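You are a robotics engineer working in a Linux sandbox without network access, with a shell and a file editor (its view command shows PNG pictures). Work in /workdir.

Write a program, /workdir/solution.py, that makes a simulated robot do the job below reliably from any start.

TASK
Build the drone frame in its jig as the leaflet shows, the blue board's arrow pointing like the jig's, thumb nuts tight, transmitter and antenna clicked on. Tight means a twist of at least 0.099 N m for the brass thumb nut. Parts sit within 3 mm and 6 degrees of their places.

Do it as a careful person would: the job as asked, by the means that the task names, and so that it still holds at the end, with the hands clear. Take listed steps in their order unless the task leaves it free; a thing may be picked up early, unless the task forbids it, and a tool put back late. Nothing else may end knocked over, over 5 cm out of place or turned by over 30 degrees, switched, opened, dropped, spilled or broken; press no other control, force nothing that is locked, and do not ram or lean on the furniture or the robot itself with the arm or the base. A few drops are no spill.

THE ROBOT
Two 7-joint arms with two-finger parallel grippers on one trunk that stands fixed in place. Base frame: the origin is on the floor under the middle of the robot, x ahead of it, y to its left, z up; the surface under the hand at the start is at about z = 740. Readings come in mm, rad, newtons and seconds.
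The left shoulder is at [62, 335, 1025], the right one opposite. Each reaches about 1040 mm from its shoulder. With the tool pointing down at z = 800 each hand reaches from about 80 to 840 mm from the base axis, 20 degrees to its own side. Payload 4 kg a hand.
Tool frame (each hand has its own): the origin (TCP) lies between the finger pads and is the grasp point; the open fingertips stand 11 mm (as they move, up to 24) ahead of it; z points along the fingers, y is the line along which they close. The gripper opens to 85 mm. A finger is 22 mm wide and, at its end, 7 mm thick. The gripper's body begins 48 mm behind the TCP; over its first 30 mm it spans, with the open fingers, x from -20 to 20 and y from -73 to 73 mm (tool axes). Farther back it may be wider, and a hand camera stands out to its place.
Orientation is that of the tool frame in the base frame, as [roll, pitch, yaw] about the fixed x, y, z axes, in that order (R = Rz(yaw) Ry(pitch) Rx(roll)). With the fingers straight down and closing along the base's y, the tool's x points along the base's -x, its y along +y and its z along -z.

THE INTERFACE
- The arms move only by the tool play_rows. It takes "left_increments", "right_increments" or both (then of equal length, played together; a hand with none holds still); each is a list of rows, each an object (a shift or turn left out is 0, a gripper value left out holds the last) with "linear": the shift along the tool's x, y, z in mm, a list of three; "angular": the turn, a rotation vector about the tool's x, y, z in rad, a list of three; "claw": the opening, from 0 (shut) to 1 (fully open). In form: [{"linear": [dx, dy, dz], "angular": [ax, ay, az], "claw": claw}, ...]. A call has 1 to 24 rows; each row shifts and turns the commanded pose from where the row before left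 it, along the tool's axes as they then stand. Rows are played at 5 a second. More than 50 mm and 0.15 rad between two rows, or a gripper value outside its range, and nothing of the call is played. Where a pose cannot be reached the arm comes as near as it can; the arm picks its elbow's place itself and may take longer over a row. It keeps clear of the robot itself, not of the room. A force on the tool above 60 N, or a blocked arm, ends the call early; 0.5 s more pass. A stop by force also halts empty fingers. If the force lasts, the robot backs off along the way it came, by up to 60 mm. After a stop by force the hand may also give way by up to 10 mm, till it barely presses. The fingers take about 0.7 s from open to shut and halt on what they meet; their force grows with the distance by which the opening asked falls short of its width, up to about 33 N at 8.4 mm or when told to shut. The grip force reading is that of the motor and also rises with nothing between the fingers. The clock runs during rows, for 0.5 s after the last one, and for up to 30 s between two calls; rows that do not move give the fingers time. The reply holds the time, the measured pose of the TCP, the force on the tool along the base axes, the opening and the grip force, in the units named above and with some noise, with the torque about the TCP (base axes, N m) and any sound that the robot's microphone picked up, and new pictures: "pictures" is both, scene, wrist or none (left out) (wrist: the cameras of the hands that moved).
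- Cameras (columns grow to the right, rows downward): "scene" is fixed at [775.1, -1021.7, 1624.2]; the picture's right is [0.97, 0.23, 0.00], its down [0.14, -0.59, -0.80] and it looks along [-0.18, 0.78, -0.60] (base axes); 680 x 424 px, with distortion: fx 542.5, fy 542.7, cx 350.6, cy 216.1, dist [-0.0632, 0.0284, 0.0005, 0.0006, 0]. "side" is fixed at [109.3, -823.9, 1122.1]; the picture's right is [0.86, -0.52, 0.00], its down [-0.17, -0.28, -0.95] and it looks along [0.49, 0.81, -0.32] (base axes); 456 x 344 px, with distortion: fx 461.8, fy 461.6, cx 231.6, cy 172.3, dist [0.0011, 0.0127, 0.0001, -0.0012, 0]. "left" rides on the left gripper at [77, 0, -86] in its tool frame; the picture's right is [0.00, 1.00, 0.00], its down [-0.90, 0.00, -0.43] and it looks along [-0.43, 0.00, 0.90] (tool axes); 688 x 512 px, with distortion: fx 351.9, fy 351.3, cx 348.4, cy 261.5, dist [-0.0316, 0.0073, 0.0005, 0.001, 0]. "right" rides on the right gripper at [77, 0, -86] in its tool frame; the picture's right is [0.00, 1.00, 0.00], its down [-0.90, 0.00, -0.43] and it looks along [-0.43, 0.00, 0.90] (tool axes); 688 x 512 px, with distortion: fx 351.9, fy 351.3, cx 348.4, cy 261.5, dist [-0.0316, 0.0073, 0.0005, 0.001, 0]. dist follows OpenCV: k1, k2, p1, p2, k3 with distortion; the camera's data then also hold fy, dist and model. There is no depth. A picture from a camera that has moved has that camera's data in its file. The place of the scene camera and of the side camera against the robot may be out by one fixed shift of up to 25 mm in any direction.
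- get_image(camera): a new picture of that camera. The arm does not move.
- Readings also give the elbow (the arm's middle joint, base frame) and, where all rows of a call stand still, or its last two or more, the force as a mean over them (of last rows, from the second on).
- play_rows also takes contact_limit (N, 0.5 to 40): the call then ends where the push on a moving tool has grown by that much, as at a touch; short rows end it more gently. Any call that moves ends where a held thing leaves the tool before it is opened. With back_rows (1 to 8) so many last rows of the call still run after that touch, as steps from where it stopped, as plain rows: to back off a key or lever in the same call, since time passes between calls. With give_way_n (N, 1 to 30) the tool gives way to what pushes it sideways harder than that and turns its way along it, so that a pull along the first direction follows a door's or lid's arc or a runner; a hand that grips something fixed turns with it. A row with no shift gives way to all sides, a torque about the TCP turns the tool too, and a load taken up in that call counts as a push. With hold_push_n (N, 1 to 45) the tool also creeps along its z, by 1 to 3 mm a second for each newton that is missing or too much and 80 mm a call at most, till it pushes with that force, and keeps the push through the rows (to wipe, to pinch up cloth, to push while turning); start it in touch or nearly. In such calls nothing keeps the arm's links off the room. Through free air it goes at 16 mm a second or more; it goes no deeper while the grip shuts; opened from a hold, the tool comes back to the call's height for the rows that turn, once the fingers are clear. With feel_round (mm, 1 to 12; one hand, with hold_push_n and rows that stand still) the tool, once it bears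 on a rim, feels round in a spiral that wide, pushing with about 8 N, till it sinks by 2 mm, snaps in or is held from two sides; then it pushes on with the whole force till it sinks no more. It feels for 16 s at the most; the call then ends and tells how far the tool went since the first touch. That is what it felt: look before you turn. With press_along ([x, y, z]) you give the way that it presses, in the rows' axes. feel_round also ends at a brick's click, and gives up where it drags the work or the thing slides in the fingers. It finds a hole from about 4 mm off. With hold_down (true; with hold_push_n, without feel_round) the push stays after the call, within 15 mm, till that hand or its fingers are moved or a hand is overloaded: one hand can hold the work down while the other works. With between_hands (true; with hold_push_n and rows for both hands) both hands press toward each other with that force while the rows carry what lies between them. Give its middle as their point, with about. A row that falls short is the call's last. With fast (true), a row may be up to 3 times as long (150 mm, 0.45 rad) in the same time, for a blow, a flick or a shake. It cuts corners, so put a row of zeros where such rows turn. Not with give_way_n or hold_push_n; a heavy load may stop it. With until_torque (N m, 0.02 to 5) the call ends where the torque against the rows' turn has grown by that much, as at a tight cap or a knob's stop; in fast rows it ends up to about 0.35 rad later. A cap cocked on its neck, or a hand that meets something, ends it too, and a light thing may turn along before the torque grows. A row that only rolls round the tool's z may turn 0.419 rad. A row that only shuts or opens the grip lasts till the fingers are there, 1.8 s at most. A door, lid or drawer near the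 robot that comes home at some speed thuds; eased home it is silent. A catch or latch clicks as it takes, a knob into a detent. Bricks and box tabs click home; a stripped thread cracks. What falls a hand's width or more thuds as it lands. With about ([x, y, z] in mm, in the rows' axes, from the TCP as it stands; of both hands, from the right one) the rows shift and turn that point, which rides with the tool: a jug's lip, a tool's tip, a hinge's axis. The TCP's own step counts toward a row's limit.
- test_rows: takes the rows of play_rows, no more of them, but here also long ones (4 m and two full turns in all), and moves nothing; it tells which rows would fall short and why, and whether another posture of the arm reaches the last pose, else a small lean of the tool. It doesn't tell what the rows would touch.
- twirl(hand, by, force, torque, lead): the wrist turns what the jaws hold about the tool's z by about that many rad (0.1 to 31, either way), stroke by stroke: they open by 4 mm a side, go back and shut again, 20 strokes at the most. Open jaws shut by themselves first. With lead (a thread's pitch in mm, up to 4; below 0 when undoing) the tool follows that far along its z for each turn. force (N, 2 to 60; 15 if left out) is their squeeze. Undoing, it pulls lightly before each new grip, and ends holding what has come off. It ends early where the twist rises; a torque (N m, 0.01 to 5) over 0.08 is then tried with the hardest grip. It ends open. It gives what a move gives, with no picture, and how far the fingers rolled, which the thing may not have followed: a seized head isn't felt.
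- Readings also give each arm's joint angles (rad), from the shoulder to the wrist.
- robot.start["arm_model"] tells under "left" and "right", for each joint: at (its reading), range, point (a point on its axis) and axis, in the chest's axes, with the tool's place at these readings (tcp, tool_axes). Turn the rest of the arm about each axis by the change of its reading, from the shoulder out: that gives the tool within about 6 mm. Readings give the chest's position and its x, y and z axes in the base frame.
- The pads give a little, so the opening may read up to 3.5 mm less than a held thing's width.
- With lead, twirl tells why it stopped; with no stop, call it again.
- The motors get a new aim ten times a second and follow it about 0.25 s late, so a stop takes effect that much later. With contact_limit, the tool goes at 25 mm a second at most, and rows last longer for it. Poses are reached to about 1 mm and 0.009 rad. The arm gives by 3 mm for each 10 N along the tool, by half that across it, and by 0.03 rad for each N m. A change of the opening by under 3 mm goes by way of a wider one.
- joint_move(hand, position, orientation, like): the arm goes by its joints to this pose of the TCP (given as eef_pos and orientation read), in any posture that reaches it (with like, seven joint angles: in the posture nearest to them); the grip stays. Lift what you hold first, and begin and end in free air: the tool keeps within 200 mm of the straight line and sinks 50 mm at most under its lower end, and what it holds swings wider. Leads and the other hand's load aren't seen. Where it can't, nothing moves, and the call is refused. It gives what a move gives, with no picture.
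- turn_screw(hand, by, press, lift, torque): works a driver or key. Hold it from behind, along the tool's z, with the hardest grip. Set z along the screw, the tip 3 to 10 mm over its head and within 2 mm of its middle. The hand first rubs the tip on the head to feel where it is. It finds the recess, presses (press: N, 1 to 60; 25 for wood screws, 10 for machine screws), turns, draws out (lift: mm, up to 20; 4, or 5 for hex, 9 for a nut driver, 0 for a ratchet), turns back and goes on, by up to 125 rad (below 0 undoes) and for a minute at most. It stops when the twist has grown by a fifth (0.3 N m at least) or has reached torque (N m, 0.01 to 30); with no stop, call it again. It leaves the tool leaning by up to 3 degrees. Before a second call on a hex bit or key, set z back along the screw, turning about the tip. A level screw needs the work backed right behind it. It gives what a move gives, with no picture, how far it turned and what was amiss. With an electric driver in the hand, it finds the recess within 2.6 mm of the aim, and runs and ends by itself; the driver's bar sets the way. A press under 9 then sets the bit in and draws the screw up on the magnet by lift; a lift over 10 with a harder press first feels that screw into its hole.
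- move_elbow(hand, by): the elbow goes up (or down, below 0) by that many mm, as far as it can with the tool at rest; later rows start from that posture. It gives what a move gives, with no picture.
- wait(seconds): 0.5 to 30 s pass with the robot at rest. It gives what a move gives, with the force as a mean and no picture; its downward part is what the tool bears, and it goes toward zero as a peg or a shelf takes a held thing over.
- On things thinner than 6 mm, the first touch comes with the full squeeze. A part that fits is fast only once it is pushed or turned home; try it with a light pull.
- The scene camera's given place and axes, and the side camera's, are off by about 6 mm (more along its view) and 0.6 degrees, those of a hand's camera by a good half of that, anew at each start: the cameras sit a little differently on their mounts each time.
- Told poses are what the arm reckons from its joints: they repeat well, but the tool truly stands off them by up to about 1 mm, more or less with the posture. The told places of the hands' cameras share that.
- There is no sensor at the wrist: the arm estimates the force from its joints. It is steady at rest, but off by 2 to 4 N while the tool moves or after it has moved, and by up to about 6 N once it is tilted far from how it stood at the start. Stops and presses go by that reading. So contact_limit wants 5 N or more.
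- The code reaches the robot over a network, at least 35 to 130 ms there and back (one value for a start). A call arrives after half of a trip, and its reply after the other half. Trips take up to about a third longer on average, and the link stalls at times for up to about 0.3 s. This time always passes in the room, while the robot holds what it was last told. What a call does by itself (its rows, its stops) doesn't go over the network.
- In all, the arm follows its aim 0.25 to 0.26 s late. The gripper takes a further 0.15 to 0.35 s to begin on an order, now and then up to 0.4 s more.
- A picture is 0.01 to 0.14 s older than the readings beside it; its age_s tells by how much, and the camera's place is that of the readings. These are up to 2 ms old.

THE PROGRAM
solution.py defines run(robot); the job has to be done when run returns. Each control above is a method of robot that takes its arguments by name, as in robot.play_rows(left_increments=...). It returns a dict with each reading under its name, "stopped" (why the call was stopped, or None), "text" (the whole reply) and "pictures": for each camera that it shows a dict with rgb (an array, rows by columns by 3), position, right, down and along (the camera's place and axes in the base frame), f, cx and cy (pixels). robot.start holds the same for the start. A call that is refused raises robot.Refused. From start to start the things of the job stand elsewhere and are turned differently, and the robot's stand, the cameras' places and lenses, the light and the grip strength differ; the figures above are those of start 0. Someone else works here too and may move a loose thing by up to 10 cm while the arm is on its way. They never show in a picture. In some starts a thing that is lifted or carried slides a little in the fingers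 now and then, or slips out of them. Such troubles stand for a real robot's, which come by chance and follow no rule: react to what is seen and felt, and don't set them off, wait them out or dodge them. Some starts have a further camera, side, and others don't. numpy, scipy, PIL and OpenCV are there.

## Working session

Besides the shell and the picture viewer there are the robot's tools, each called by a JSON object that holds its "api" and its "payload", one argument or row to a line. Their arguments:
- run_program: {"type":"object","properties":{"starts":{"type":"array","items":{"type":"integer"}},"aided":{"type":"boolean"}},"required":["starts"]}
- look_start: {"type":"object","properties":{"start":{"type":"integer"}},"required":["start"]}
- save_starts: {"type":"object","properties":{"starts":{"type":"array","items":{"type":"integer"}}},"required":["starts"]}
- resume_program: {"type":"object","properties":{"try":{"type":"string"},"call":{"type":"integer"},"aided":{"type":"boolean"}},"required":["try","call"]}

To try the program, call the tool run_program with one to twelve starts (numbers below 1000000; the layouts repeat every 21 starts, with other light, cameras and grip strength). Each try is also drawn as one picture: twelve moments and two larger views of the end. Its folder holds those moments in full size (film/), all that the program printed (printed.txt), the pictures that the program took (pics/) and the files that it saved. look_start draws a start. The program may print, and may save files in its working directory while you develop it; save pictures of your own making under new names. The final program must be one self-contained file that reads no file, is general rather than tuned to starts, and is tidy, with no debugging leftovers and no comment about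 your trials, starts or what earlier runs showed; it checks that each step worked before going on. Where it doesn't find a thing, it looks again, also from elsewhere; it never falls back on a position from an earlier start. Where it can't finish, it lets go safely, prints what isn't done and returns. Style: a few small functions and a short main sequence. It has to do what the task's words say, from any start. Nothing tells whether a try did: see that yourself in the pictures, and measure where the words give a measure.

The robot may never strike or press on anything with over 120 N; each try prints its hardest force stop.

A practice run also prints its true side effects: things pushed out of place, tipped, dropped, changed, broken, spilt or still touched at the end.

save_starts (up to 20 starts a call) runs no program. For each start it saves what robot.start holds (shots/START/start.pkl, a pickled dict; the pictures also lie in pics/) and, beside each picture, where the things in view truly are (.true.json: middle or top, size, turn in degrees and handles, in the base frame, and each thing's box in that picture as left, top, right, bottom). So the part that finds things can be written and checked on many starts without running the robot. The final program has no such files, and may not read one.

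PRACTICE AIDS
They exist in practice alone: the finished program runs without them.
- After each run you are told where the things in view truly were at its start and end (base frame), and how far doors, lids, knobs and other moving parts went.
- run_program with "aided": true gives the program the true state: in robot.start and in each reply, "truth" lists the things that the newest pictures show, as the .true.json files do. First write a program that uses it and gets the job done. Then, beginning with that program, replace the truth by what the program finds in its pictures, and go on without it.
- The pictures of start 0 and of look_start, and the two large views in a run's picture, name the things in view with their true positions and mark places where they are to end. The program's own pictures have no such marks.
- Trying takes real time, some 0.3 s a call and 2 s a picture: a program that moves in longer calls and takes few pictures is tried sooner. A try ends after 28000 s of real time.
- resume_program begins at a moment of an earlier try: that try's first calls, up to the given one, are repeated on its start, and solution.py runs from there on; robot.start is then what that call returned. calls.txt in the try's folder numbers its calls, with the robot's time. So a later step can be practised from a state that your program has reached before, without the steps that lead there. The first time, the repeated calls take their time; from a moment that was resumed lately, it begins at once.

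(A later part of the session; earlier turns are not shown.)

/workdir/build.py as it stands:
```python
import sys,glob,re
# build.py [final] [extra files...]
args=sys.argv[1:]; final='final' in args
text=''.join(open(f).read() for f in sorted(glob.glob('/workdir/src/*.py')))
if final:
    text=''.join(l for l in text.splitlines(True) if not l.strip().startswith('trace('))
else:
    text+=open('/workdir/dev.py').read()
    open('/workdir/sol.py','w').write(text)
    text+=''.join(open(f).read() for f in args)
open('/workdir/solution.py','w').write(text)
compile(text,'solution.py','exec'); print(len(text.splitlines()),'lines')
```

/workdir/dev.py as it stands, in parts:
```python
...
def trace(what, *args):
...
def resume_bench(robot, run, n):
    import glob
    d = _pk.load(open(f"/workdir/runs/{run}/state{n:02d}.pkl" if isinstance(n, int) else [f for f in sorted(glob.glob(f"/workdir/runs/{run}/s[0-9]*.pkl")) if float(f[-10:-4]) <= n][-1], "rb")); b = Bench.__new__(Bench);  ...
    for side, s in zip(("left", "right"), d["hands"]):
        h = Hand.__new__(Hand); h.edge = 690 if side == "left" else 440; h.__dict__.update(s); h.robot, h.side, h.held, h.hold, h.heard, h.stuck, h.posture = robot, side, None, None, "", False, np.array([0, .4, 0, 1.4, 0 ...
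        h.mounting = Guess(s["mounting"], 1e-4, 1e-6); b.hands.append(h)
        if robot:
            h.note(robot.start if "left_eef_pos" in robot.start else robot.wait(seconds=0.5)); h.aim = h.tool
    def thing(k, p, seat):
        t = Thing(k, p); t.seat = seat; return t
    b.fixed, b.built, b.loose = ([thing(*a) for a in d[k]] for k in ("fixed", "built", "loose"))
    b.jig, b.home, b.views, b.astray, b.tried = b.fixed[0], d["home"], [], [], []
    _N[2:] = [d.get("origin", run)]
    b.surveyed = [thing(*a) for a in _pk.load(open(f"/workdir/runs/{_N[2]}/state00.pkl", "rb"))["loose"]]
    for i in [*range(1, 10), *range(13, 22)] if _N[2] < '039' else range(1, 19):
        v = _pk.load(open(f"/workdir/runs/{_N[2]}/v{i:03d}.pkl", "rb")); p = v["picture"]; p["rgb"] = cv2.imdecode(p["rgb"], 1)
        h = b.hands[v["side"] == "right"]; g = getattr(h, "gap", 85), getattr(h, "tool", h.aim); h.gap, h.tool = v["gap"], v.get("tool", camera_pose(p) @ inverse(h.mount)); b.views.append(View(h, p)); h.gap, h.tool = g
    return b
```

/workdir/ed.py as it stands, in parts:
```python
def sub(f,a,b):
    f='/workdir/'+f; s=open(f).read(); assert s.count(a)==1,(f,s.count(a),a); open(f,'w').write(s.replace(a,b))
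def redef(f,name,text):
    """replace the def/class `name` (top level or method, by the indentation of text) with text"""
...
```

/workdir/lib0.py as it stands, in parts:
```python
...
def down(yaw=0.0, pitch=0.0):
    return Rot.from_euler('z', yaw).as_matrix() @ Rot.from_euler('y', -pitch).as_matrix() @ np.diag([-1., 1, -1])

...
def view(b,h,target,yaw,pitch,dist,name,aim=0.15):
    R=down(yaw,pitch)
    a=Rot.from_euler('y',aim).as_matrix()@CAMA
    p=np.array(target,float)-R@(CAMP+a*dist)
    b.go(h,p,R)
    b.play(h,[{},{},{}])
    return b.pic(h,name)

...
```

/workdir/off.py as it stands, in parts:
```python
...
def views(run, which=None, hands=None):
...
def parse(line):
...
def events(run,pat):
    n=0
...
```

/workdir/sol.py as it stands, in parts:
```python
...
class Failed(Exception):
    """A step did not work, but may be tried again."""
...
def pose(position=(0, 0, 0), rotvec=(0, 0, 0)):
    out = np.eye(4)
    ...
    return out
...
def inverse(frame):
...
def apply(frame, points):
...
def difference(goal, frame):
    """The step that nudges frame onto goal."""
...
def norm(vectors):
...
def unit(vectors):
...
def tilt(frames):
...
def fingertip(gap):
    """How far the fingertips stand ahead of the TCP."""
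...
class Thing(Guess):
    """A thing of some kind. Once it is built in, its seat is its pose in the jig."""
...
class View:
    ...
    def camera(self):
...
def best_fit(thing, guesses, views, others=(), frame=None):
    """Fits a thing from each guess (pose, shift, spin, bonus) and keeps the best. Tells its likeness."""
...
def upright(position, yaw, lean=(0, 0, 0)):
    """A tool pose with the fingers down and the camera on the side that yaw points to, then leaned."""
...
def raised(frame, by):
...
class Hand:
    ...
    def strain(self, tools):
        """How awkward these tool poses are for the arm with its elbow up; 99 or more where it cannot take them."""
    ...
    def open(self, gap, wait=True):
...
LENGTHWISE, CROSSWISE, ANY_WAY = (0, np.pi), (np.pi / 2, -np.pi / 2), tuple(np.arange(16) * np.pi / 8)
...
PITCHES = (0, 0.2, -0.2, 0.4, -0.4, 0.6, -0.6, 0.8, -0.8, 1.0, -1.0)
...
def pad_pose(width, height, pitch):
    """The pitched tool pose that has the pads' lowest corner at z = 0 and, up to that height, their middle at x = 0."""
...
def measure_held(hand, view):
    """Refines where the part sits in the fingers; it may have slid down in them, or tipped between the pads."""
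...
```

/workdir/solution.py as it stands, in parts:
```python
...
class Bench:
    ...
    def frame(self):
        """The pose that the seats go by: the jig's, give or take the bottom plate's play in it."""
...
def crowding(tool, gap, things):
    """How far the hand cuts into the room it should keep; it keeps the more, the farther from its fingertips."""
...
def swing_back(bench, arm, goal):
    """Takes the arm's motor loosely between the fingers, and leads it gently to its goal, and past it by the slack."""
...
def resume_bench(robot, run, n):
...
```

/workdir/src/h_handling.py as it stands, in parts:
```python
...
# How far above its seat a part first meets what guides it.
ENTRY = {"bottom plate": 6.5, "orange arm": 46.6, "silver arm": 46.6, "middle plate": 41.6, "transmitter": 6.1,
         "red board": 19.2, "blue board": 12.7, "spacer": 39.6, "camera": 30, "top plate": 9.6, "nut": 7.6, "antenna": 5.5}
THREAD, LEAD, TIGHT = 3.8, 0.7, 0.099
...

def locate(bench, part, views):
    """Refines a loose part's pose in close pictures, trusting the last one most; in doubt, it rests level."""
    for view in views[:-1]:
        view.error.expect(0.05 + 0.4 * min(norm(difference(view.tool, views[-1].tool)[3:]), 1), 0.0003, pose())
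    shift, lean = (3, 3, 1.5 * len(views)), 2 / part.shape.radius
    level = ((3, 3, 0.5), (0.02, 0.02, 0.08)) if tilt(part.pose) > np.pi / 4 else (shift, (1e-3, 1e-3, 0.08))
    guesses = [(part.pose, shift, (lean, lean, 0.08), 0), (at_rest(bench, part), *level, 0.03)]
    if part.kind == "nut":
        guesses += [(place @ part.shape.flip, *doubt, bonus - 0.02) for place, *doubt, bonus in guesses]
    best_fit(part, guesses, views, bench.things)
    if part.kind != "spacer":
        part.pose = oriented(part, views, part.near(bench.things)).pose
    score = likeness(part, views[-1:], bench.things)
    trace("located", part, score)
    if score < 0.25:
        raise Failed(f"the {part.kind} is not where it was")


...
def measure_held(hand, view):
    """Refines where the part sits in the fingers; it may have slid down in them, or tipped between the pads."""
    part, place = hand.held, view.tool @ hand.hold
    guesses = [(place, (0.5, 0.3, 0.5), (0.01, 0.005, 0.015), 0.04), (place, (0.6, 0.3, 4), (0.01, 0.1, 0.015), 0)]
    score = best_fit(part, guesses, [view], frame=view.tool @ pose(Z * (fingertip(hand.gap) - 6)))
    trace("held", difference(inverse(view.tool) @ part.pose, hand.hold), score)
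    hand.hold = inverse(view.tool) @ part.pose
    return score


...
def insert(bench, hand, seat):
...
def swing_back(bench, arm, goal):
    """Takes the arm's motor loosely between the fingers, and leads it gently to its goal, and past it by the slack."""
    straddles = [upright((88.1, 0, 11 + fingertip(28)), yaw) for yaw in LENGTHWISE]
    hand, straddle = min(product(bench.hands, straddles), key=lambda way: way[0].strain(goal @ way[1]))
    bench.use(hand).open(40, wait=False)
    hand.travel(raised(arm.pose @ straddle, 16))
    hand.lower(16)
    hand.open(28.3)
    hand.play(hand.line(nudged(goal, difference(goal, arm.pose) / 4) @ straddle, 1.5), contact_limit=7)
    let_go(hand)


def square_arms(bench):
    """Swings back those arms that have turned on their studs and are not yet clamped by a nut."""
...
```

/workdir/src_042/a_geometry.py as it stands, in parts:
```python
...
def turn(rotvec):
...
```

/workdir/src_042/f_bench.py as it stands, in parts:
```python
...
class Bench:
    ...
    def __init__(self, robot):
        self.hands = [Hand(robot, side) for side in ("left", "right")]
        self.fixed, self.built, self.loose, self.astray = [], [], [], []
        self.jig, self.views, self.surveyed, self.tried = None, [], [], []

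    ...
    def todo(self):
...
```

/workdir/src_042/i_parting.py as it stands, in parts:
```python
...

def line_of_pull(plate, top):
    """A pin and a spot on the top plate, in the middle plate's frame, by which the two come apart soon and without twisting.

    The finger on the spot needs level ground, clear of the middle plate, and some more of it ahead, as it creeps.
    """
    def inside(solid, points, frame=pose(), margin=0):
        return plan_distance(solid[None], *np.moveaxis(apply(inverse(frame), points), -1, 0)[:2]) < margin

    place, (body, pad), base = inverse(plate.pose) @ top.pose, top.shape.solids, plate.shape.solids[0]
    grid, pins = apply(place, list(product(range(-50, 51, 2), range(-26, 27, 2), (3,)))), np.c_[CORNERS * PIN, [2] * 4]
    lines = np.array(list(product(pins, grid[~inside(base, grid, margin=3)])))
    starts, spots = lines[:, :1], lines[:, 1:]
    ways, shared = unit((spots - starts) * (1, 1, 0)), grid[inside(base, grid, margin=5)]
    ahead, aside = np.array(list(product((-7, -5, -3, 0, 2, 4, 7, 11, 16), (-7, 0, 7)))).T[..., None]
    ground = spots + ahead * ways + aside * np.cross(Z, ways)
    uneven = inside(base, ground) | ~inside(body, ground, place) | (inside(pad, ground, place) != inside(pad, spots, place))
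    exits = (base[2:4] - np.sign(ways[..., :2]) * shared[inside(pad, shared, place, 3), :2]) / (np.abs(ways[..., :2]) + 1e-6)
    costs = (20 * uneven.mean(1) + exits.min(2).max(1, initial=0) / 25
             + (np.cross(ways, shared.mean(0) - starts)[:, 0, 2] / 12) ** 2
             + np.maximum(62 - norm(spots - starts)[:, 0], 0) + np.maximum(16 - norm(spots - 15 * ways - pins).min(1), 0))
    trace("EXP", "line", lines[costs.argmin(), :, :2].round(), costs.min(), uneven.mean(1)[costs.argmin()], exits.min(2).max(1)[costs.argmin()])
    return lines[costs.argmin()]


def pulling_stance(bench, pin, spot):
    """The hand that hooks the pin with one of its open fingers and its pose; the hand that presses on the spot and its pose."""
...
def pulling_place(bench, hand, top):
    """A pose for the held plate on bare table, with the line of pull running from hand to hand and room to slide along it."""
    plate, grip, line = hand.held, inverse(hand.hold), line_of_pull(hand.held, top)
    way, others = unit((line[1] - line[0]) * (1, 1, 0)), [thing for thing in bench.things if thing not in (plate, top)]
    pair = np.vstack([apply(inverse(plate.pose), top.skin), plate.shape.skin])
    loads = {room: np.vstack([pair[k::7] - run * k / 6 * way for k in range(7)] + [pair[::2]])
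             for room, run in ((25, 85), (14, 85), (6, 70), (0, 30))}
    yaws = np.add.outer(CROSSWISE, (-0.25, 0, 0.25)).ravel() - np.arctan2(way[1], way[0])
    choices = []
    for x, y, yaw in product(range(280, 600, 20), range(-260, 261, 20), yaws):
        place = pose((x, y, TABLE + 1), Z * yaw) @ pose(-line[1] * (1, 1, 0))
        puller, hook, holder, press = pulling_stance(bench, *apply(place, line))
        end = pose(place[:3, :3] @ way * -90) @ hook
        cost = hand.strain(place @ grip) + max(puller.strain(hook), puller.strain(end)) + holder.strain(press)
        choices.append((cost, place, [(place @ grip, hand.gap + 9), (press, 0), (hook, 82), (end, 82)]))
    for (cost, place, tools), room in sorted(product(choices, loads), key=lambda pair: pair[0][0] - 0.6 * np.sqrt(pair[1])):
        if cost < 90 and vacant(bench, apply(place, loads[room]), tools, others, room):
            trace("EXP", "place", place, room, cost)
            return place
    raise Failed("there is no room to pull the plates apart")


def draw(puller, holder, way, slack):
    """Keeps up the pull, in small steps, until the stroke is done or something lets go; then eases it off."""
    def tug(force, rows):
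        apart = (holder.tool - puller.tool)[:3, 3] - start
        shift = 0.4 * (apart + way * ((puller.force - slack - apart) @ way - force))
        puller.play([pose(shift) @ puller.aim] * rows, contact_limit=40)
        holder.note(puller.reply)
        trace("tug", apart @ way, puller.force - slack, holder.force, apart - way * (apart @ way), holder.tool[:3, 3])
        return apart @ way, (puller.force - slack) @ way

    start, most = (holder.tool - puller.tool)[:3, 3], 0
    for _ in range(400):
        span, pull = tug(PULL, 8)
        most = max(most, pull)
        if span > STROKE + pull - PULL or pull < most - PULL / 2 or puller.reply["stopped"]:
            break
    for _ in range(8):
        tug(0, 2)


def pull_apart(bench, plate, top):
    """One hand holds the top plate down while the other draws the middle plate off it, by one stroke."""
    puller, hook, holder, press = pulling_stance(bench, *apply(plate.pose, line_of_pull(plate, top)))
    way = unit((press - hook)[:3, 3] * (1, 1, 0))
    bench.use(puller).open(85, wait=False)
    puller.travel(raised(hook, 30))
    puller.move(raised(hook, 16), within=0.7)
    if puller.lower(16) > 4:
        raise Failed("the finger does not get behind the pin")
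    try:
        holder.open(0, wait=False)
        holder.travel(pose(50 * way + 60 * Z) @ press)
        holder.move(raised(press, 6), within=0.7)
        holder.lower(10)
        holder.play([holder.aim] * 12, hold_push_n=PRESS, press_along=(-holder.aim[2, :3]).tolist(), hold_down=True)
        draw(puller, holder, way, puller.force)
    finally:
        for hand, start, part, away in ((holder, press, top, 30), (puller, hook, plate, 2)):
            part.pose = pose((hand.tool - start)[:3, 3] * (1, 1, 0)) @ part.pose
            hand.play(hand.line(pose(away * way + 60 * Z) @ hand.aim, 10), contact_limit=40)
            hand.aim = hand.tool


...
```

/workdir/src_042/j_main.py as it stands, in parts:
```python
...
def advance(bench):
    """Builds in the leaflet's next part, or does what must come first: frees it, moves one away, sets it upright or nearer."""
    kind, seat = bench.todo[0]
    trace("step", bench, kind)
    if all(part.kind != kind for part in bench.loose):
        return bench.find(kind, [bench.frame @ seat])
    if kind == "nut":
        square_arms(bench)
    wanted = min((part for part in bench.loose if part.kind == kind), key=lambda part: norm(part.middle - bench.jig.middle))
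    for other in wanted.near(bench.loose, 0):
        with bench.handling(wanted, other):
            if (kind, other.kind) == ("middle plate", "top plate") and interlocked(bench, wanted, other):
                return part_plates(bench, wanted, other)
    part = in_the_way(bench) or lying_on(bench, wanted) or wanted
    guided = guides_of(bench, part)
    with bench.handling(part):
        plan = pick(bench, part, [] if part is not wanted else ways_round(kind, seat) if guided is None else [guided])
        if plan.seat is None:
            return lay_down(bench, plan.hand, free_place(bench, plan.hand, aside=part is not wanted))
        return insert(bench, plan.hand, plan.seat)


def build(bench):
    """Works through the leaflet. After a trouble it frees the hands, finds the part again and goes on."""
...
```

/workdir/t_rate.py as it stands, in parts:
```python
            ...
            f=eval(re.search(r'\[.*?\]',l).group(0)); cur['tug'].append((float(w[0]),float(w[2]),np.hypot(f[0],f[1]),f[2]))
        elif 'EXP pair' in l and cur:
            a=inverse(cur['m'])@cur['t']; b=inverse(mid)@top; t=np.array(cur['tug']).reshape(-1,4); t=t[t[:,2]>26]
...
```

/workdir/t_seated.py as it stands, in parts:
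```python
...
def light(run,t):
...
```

```bash
cd /workdir; export OMP_NUM_THREADS=1; python - <<'E'
from ed import *
# --- arms
sub('src/h_handling.py','''    straddles = [upright((88.1, 0, 11 + fingertip(28)), yaw) for yaw in LENGTHWISE]
    hand, straddle = min(product(bench.hands, straddles), key=lambda way: way[0].strain(goal @ way[1]))''',
'''    straddles = [pose((88.1, 0, 10), Z * yaw) @ pad_pose(28, 10, pitch) for yaw, pitch in product(LENGTHWISE, PITCHES)]
    hand, straddle = min(product(bench.hands, straddles), key=lambda way: way[0].strain(raised(goal @ way[1], 50)))''')
sub('src/j_main.py','''    if kind == "nut":
        square_arms(bench)
''','')
sub('src/j_main.py','''        return insert(bench, plan.hand, plan.seat)
''','''        insert(bench, plan.hand, plan.seat)
    if bench.todo and bench.todo[0][0] == "nut":
        square_arms(bench)
''')
# --- nut either way up
sub('src/h_handling.py','''def locate(bench, part, views):''','''def either_way_up(part, guesses, view):
    """The guesses, for a nut also upside down. Its collar shows only faintly, so those with it in view get a bonus."""
    if part.kind != "nut":
        return guesses
    sight = part.middle - view.camera[:3, 3]
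    flipped = [(place @ part.shape.flip, *doubt, bonus - 0.02) for place, *doubt, bonus in guesses]
    return [(place, *doubt, bonus + 14 * np.clip(2 * place[:3, 2] @ unit(sight), -1, 1) / norm(sight))
            for place, *doubt, bonus in guesses + flipped]


def locate(bench, part, views):''')
sub('src/h_handling.py','''    if part.kind == "nut":
        guesses += [(place @ part.shape.flip, *doubt, bonus - 0.02) for place, *doubt, bonus in guesses]
    best_fit(part, guesses, views, bench.things)
    if part.kind != "spacer":''','''    best_fit(part, either_way_up(part, guesses, views[-1]), views, bench.things)
    if part.kind not in ("spacer", "nut"):''')
sub('src/h_handling.py','''    score = best_fit(part, guesses, [view], frame=view.tool @ pose(Z * (fingertip(hand.gap) - 6)))
    trace("held", difference(inverse(view.tool) @ part.pose, hand.hold), score)
    hand.hold = inverse(view.tool) @ part.pose
''','''    pads = view.tool @ pose(Z * (fingertip(hand.gap) - 6))
    score = best_fit(part, either_way_up(part, guesses, view), [view], frame=pads)
    trace("held", difference(inverse(view.tool) @ part.pose, hand.hold), score)
    hand.hold = inverse(view.tool) @ part.pose
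    if part.pose[:3, 2] @ place[:3, 2] < 0:
        raise Failed(f"the {part.kind} is the other way up")
''')
# --- plates that catch
sub('src/i_parting.py','''def line_of_pull(plate, top):''','''def line_of_pull(bench, plate, top):''')
sub('src/i_parting.py','''and some more of it ahead, as it creeps.
''','''and some more of it ahead, as it creeps.
    Parallel plates catch at their holes, so they go across; nor do they go a way along which a stroke gained nothing.
''')
sub('src/i_parting.py','''    costs = (20 * uneven''','''    caught = [0] * bool(abs(place[1, 0]) < 0.25) + [axis for axis, then in bench.strokes if abs(place[axis, 3]) < then + 2]
    exits[..., caught[-1:]] = 400
    costs = (20 * uneven''')
sub('src/i_parting.py','line_of_pull(hand.held, top)','line_of_pull(bench, hand.held, top)')
sub('src/i_parting.py','''    puller, hook, holder, press = pulling_stance(bench, *apply(plate.pose, line_of_pull(plate, top)))
    way = unit((press - hook)[:3, 3] * (1, 1, 0))
''','''    line = line_of_pull(bench, plate, top)
    puller, hook, holder, press = pulling_stance(bench, *apply(plate.pose, line))
    way, axis = unit((press - hook)[:3, 3] * (1, 1, 0)), np.abs(line[1] - line[0]).argmax()
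''')
sub('src/i_parting.py','''        draw(puller, holder, way, puller.force)
''','''        draw(puller, holder, way, puller.force)
        bench.strokes.append((axis, abs((inverse(plate.pose) @ top.pose)[axis, 3])))
''')
sub('src/i_parting.py','for _ in range(400):','for _ in range(200):')
sub('src/f_bench.py','''        self.jig, self.views, self.surveyed, self.tried = None, [], [], []''','''        self.jig, self.views, self.surveyed, self.tried, self.strokes = None, [], [], [], []''')
sub('dev.py','b.views, b.astray, b.tried = b.fixed[0], d["home"], [], [], []','b.views, b.astray, b.tried, b.strokes = b.fixed[0], d["home"], [], [], [], []')
E
python build.py; cat > t_lines.py <<'E'
from off import *
import glob,re,types
for f in sorted(glob.glob('runs/042_*/log.txt')):
    b=types.SimpleNamespace(strokes=[]); k=0
    for l in open(f):
        if 'EXP pair' in l:
            m=[float(x) for x in re.findall(r'-?\d+\.\d+',l)[1:]]; P=pose(m[:3],Z*np.radians(m[3]))
        if 'EXP line' in l:
            k+=1
            if k%2: continue
            if '207' in f and k>10: continue
            log=[]; sol.trace=lambda *a: log.append(a)
            line=line_of_pull(b,Thing('middle plate',pose()),Thing('top plate',P)); ax=np.abs(line[1]-line[0]).argmax()
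            old=eval(l[l.index('[['):l.index(']]')+2]); ax=np.abs(np.subtract(*old)).argmax(); b.strokes.append((ax,abs(P[ax,3])))
            same=np.abs(line[:,:2]-old).max()<5
            print(f[-11:-8],np.round(m[:4])[[0,1,3]].tolist(),np.array(old,int).tolist(),'' if same else ('NEW',line[:,:2].round().astype(int).tolist(),np.round(log[0][3:],2).tolist()))
E
python t_lines.py
```

```text
1780 lines
190 [32.0, 10.0, -102.0] [[15, -15], [37, 43]] 
190 [37.0, 15.0, -108.0] [[15, -15], [61, 43]] 
190 [44.0, 15.0, -118.0] [[15, -15], [72, 39]] 
190 [48.0, 15.0, -125.0] [[15, -15], [81, 33]] 
190 [54.0, 13.0, -133.0] [[15, -15], [89, 27]] 
190 [60.0, 10.0, -142.0] [[15, -15], [91, 27]] ('NEW', [[-15, -15], [96, 21]], [2.28, 0.0, 54.61])
190 [66.0, 9.0, -151.0] [[-15, -15], [102, 13]] 
190 [77.0, 5.0, -162.0] [[-15, -15], [111, 10]] 
191 [-54.0, -22.0, 72.0] [[-15, 15], [-80, -49]] 
191 [-67.0, -27.0, 65.0] [[-15, 15], [-96, -51]] 
191 [-38.0, -26.0, 50.0] [[-15, 15], [-49, -61]] 
191 [-13.0, -48.0, -71.0] [[-15, 15], [-18, -47]] 
194 [48.0, -12.0, 166.0] [[-15, 15], [77, -38]] ('NEW', [[15, 15], [77, -38]], [4.06, 0.07, 63.27])
194 [55.0, -16.0, 169.0] [[-15, -15], [91, -7]] ('NEW', [[15, 15], [85, -38]], [3.26, 0.04, 60.47])
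194 [81.0, -11.0, 174.0] [[-15, -15], [116, 0]] ('NEW', [[15, 15], [113, -30]], [3.88, 0.0, 95.56])
196 [40.0, 6.0, -85.0] [[15, -15], [49, 42]] 
196 [43.0, 11.0, 90.0] [[15, -15], [56, 45]] 
196 [52.0, 12.0, 90.0] [[15, -15], [64, 48]] 
196 [56.0, 11.0, 90.0] [[15, -15], [69, 47]] 
196 [64.0, 11.0, -91.0] [[15, -15], [77, 47]] 
196 [101.0, 6.0, -98.0] [[-15, -15], [96, -3]] 
199 [-27.0, -42.0, -96.0] [[-15, 15], [-43, -75]] 
205 [16.0, 13.0, -172.0] [[-15, -15], [45, 37]] 
205 [15.0, 16.0, 8.0] [[-15, -15], [44, 38]] 
205 [14.0, 22.0, -173.0] [[-15, -15], [46, 38]] 
205 [13.0, 29.0, 7.0] [[-15, -15], [47, 45]] 
206 [-24.0, 38.0, -51.0] [[15, -15], [-47, 63]] 
207 [46.0, 8.0, 168.0] [[-15, 15], [87, 9]] ('NEW', [[15, -15], [86, 16]], [8.09, 0.15, 112.87])
207 [59.0, 7.0, -12.0] [[-15, 15], [93, 1]] ('NEW', [[15, 15], [89, -16]], [6.3, 0.0, 153.28])
207 [80.0, 13.0, 180.0] [[-15, 15], [113, 5]] ('NEW', [[-15, -15], [114, 29]], [4.31, 0.0, 107.85])
207 [80.0, 10.0, 0.0] [[-15, 15], [114, 2]] ('NEW', [[15, -15], [114, 24]], [4.44, 0.0, 104.79])
207 [79.0, 6.0, 180.0] [[-15, 15], [113, -2]] ('NEW', [[15, -15], [113, 20]], [5.33, 0.0, 127.58])
208 [-80.0, -7.0, 46.0] [[-15, 15], [-88, -10]] 
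209 [-5.0, -9.0, 73.0] [[15, 15], [-13, -42]] 
209 [-13.0, -36.0, -110.0] [[15, 15], [-39, -63]] 
```

```bash
cd /workdir; export OMP_NUM_THREADS=1; cat > t_flip3.py <<'E'
from t_seated import *
for run in sys.argv[1:]:
    run=run.split('/')[-1]; vs=[]; isnut=False; cnt=0
    for n,l in events(run,' (located|STEP|grasped|off|TROUBLE) '):
        w=l.split(); t=float(w[0]); log={}
        sol.trace=lambda what,*a: log.__setitem__(what,a)
        if run.endswith('208') and t>2600: break
        if w[1]=='located':
            isnut='<nut' in l
            if not isnut: continue
            p=parse(l); v=views(run,[n])[0]; vs=[u for u in vs if u.hand.side==v.hand.side]+[v]; b=light(run,t); b.loose=[]
            t0=tilt(p.pose)
            try: locate(b,p,vs)
            except Failed: continue
            f=log['fits'][0]; print(run[-3:],t,'L%d'%min(len(vs),2),round(np.degrees(t0)),round(np.degrees(tilt(p.pose))),round(max(f[2:])-max(f[:2]),2),flush=True)
        elif w[1]=='off' and isnut:
            v=views(run,[n])[0]; h=v.hand; h.hold=inverse(pose((0,0,3))@pad_pose(16,7.5,0)); h.held=Thing('nut',v.tool@h.hold)
            try: measure_held(h,v)
            except Failed: pass
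            f=log['fits'][0]; print(run[-3:],t,'H',0,round(np.degrees(tilt(h.held.pose))),round(max(f[2:])-max(f[:2]),2),flush=True)
        else: vs=[]
E
timeout 400 python t_flip3.py runs/040_start{189,192,195,200,202,203} > /tmp/f1 2>&1 & timeout 400 python t_flip3.py runs/042_start{208,194,199,190,196} > /tmp/f2 2>&1; wait; tail -n2 /tmp/f1 /tmp/f2; cat /tmp/f1 /tmp/f2 | python -c "
import sys,numpy as np,collections
R=collections.defaultdict(list)
for l in sys.stdin:
    w=l.split()
    if len(w)!=6: continue
    fl=w[0]=='208' and float(w[1])>1000
    R[(w[2],'flipped' if fl else 'lying' if int(w[3])>25 else 'up')].append(float(w[5]))
for k,v in sorted(R.items()): print(k,len(v),sorted(v)[-12:] if k[1]=='up' else sorted(v))
"
```

```text
==> /tmp/f1 <==
203 1679.4 H 0 0 -0.1
203 1681.5 H 0 0 -0.12

==> /tmp/f2 <==
196 3207.1 H 0 0 -0.27
196 3209.5 H 0 0 -0.16
('H', 'flipped') 9 [0.15, 0.17, 0.17, 0.18, 0.18, 0.19, 0.19, 0.22, 0.24]
('H', 'up') 80 [-0.08, -0.08, -0.07, -0.06, -0.06, -0.06, -0.05, -0.03, -0.01, -0.01, 0.01, 0.01]
('L1', 'flipped') 12 [-0.12, -0.11, -0.07, -0.05, -0.04, -0.04, -0.04, -0.03, 0.0, 0.03, 0.04, 0.04]
('L1', 'lying') 9 [-0.28, -0.2, -0.18, -0.18, -0.15, -0.08, -0.01, 0.01, 0.13]
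('L1', 'up') 62 [-0.13, -0.12, -0.12, -0.11, -0.11, -0.11, -0.11, -0.1, -0.1, -0.09, -0.09, -0.07]
('L2', 'flipped') 14 [-0.02, -0.01, 0.02, 0.02, 0.03, 0.03, 0.05, 0.05, 0.06, 0.06, 0.06, 0.08, 0.11, 0.11]
('L2', 'lying') 8 [-0.2, -0.18, -0.11, -0.09, -0.09, -0.08, 0.01, 0.02]
('L2', 'up') 65 [-0.09, -0.09, -0.09, -0.08, -0.07, -0.07, -0.07, -0.05, -0.05, -0.05, -0.05, 0.02]
```

```bash
cd /workdir; export OMP_NUM_THREADS=1; python - <<'E'
from ed import *
redef('src/h_handling.py','either_way_up','''
def either_way_up(part, guesses, view, favour):
    """The guesses, for a nut also upside down. Its collar shows only faintly, so those with it in view are favoured."""
    if part.kind != "nut":
        return guesses
    sight = unit(part.middle - view.camera[:3, 3])
    flipped = [(place @ part.shape.flip, *doubt, bonus - 0.02) for place, *doubt, bonus in guesses]
    return [(place, *doubt, bonus + favour * np.clip(2 * place[:3, 2] @ sight, -1, 1))
            for place, *doubt, bonus in guesses + flipped]
''')
sub('src/h_handling.py','either_way_up(part, guesses, views[-1])','either_way_up(part, guesses, views[-1], 0.09)')
sub('src/h_handling.py','either_way_up(part, guesses, view), [view]','either_way_up(part, guesses, view, 0.06), [view]')
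sub('src/i_parting.py','abs(place[1, 0]) < 0.25','abs(place[1, 0]) < 0.04')
E
python build.py; python t_lines.py | grep NEW; W=150 ./lg 042_start208 176 215 | grep -v "#" ; echo; W=150 ./lg 042_start199 1085 1175 | grep -v "#\|swung\|fits \[....\]"; echo;  W=150 ./lg 042_start199 1941 2130 | grep -v "#\|swung\|fits \[....\]"
```

```text
1780 lines
190 [60.0, 10.0, -142.0] [[15, -15], [91, 27]] ('NEW', [[-15, -15], [96, 21]], [2.28, 0.0, 54.61])
207 [80.0, 13.0, 180.0] [[-15, 15], [113, 5]] ('NEW', [[-15, -15], [114, 29]], [4.31, 0.0, 107.85])
207 [80.0, 10.0, 0.0] [[-15, 15], [114, 2]] ('NEW', [[15, -15], [114, 24]], [4.44, 0.0, 104.79])
207 [79.0, 6.0, 180.0] [[-15, 15], [113, -2]] ('NEW', [[15, -15], [113, 20]], [5.33, 0.0, 127.58])
182.6 fits [0.58, 0.58, 0.30, 0.38]
182.6 located <nut [556.77 -130.22 745.54 y119.3 t90.0,-2.8]> 0.55
185.8 fits [0.57, 0.55, 0.30, 0.30]
185.8 located <nut [555.66 -130.93 747.51 y121.5 t88.2,1.4]> 0.56
192.7 . r 6 {cl: 6} [556.00 -142.90 767.30 y-88.9 l23.0,0.2] g27.2 F[-1.8, 0.1, 3.7]
194.0 grasped [0.63, -0.0, 0.39]
196.1 . r 24 [552.90 -156.40 869.90 y-78.4 l24.6,1.0] g0.0 F[-0.9, -1.0, -0.3] stopped in row 7 (right hand): the held thing left the tool; the comman
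196.1 TROUBLE the nut slipped out of the fingers
208.5 again [<nut [556.62 -159.98 739.63 y156.7 t5.9,-21.6]>]
208.5 STEP 0 bottom plate cpu 57

1094.7 fits [0.41, 0.43, 0.32, 0.28]
1094.7 located <nut [756.36 2.23 747.40 y165.7 t14.9,88.4]> 0.43
1098.7 fits [0.35, 0.36, 0.27, 0.27]
1098.7 located <nut [756.10 1.73 747.59 y169.3 t9.4,90.1]> 0.30
1103.2 . l 6 {cl: 6} [757.90 8.50 771.20 y-1.1 l-23.6,-20.9] g27.2 F[-1.4, 1.4, -0.5] TOUCH5"}
1103.2 TROUBLE the fingers do not get round the nut
1114.5 . l joint_move {'position': [500.0, 503.1, 980.0], 'orientation': [3.141592653589793, 0, 0], 'like': [0, 0.5, 0, 1.5, 0, 1.1, 0]} [500.30 503.3
1123.8 again [<nut [756.01 1.64 748.16 y171.3 t6.4,91.3]>]
1123.8 STEP 15 nut cpu 116
1134.0 . l joint_move {'position': [500.0, 503.1, 980.0], 'orientation': [3.141592653589793, 0, 0], 'like': [0, 0.5, 0, 1.5, 0, 1.1, 0]} [499.40 503.6
1142.2 fits [0.48, 0.50, 0.44, 0.32]
1142.2 located <nut [756.18 1.64 747.38 y173.4 t3.0,89.8]> 0.47
1146.1 fits [0.58, 0.61, 0.26, 0.34]
1146.1 located <nut [756.14 1.45 747.52 y172.0 t5.2,90.4]> 0.60
1150.8 . l 6 {cl: 6} [759.50 1.50 765.50 y-3.2 l-0.5,-11.2] g27.5 F[-1.0, 1.7, 2.2]
1152.6 grasped [-0.55, -0.0, 0.95]
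1160.9 fits [0.46, 0.43]
1160.9 held (-0.54 0.03 -0.14 -0.02 -0.05 0.20) 0.42
1164.4 . l 8 {cl: 6} [451.40 -21.90 766.50 y-152.7 l-12.7,24.5] g14.8 F[-1.2, 1.7, 0.1] TOUCH8"}
1166.8 STEP 15 nut cpu 121

1941.8 . r 21 [576.20 -205.40 869.50 y1.8 l2.1,0.8] g0.0 F[0.1, 0.8, -1.0] stopped in row 13 (right hand): the held thing left the tool; the commanded
1941.8 TROUBLE the nut slipped out of the fingers
1952.5 again [<nut [558.60 -286.24 749.06 y120.2 t30.2,-22.5]>, <nut [617.10 93.39 805.37 y44.8 t0.1,0.1]>]
1952.5 STEP 18 nut cpu 144
1971.9 fits [0.39, 0.29, 0.30, 0.25]
1971.9 located <nut [558.50 -285.27 749.28 y117.3 t31.7,-9.3]> 0.40
1975.8 fits [0.42, 0.39, 0.27, 0.19]
1975.8 located <nut [557.52 -285.19 749.04 y116.3 t33.9,-5.3]> 0.40
1980.6 . r 5 {cl: 6} [555.10 -301.00 775.80 y-86.4 l33.8,-5.2] g27.5 F[1.9, -1.0, 0.2] TOUCH5"}
1980.6 TROUBLE the fingers do not get round the nut
1993.3 again [<nut [558.75 -284.83 751.16 y113.4 t41.3,-16.7]>, <nut [617.42 93.45 805.68 y44.8 t0.2,0.1]>]
1993.3 STEP 18 nut cpu 148
2008.5 fits [0.50, 0.25, 0.35, 0.27]
2008.5 located <nut [556.91 -285.09 750.68 y110.9 t29.4,-3.2]> 0.51
2016.2 fits [0.46, 0.33, 0.30, 0.20]
2016.2 located <nut [556.99 -285.02 749.34 y110.3 t30.1,-0.2]> 0.40
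2020.7 . r 5 {cl: 6} [557.70 -300.10 777.30 y-114.6 l30.0,-0.3] g27.2 F[1.4, 0.6, 2.4] TOUCH5"}
2020.7 TROUBLE the fingers do not get round the nut
2034.3 again [<nut [558.55 -284.76 751.40 y106.8 t40.2,-14.4]>, <nut [616.87 93.37 805.76 y44.8 t0.1,0.1]>]
2034.3 STEP 18 nut cpu 152
2050.6 fits [0.34, 0.34, 0.40, 0.24]
2050.6 located <nut [556.72 -291.71 759.91 y105.3 l26.6,-4.3]> 0.43
2054.7 fits [0.46, 0.14, 0.36, 0.31]
2054.7 located <nut [556.27 -291.43 761.39 y105.0 l26.0,-2.8]> 0.40
2059.1 . r 6 {cl: 6} [557.90 -278.50 772.40 y83.7 l-45.6,5.2] g27.2 F[-1.7, 0.8, 1.0]
2060.6 grasped [1.21, 0.0, 0.61]
2068.0 fits [0.41, 0.43]
2068.0 held (-0.47 -0.36 0.43 0.02 5.39 -0.32) 0.43
2072.2 . r 8 {cl: 6} [482.10 0.80 766.60 y178.5 l0.8,28.1] g14.8 F[0.6, 0.4, 2.3] TOUCH8"}
2074.6 STEP 18 nut cpu 155
2093.9 fits [0.42, 0.34, 0.34, 0.42]
2093.9 located <nut [473.99 1.17 750.76 y-20.6 t-0.6,-98.2]> 0.43
2096.9 fits [0.53, 0.52, 0.40, 0.41]
2096.9 located <nut [474.34 1.40 747.42 y-25.0 t-4.8,-96.0]> 0.62
2102.1 . l 6 {cl: 6} [463.00 1.90 766.40 y177.0 l-1.2,-22.9] g27.5 F[-2.5, 2.0, 3.1]
2104.1 grasped [-0.83, -0.0, 0.35]
2110.5 fits [0.57, 0.67]
2110.5 held (0.28 -0.02 0.72 -0.04 6.43 -0.21) 0.67
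2113.9 . l 8 {cl: 6} [433.10 -36.70 763.00 y-135.5 l-37.9,38.3] g14.8 F[-1.9, 2.1, 3.8]
2116.7 STEP 18 nut cpu 158
2119.2 . l move_elbow {'by': 150} [433.50 -36.90 805.30 y-135.5 l-38.0,38.3] g24.0 F[-0.3, 0.8, -1.2] {'left hand out of reach, approached as far as t
```

```bash
cd /workdir; export OMP_NUM_THREADS=1; cat > t_square2.py <<'E'
from t_seated import *
b=resume_bench(None,'042_start191',15); sol.trace=lambda *a: None
for h in b.hands:
    h.tool=h.aim=h.rest; h.gap=85; h.joints=np.array([0,.4,0,1.4,0,1.4,0])
    def play(poses,h=h,**o):
        if poses: h.aim=h.tool=poses[-1]; h.gap=85*h.claw; L.append((h.side[0],round(np.degrees(np.pi-tilt(h.aim))),round(float(h.strain(h.aim)),1),round(float(crowding(h.aim,h.gap,[t for t in b.things if t is not arm])),1)))
        return True
    h.play=play
for xy in [(638,100),(638,0),(638,-100),(588,0),(588,100),(690,50)]:
    d=pose((*(xy-b.jig.pose[:2,3]),0))
    for t in b.fixed+b.built: t.pose=d@t.pose
    b.loose=[]; row=[]
    for arm in b.built[1:5]:
        L=[]; goal=b.frame@arm.seat; arm.pose=goal@turn(Z*.06); swing_back(b,arm,goal); row.append((L[-1][:2],max(l[2] for l in L),max(l[3] for l in L)))
    print(xy,row)
E
python t_square2.py; sed -n 1,40p src/a_geometry.py; python build.py final; python -m pyflakes solution.py 2>&1 | head; awk 'length>130' solution.py | wc -l; python build.py
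```

```text
(638, 100) [(('l', 11), 0.1, 0.0), (('r', 0), 0.0, 0.0), (('l', 0), 0.0, 0.0), (('l', 0), 0.0, 0.0)]
(638, 0) [(('r', 0), 0.0, 0.0), (('r', 0), 0.0, 0.0), (('l', 0), 0.0, 0.0), (('l', 0), 0.0, 0.0)]
(638, -100) [(('r', 0), 0.0, 0.0), (('r', 0), 0.0, 0.0), (('r', 11), 0.1, 0.0), (('l', 0), 0.0, 0.0)]
(588, 0) [(('r', 0), 0.0, 0.0), (('r', 0), 0.0, 0.0), (('l', 0), 0.0, 0.0), (('l', 0), 0.0, 0.0)]
(588, 100) [(('l', 0), 0.0, 0.0), (('r', 0), 0.0, 0.0), (('l', 0), 0.0, 0.0), (('l', 0), 0.0, 0.0)]
(690, 50) [(('l', 23), 0.2, 0.0), (('r', 0), 0.0, 0.0), (('l', 11), 0.1, 0.0), (('l', 0), 0.0, 0.0)]
"""Builds the drone frame in its jig, step by step as the leaflet shows.

Every part has a small solid model. Parts are found by their colours in the hand cameras' pictures and
located by fitting the model's edges. Poses are 4 x 4 matrices; lengths are in mm, angles in rad.
"""
import re
from collections import Counter, namedtuple
from contextlib import contextmanager, suppress
from functools import cache, cached_property
from itertools import product

import cv2
import numpy as np
from scipy.linalg import block_diag
from scipy.spatial.transform import Rotation

X, Y, Z = np.eye(3)
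RANDOM = np.random.default_rng(0)


class Failed(Exception):
    """A step did not work, but may be tried again."""


class Lost(Exception):
    """The job cannot be finished."""


# ---------------------------------------------------------------- poses

def pose(position=(0, 0, 0), rotvec=(0, 0, 0)):
    out = np.eye(4)
    out[:3, :3] = cv2.Rodrigues(np.array(rotvec, float))[0]
    out[:3, 3] = position
    return out


def turn(rotvec):
    return pose(rotvec=rotvec)

1687 lines
python3.13: No module named pyflakes
1
1780 lines
```

```bash
cd /workdir; rm -rf src_043; cp -r src src_043
python build.py
```

```text
1780 lines
```

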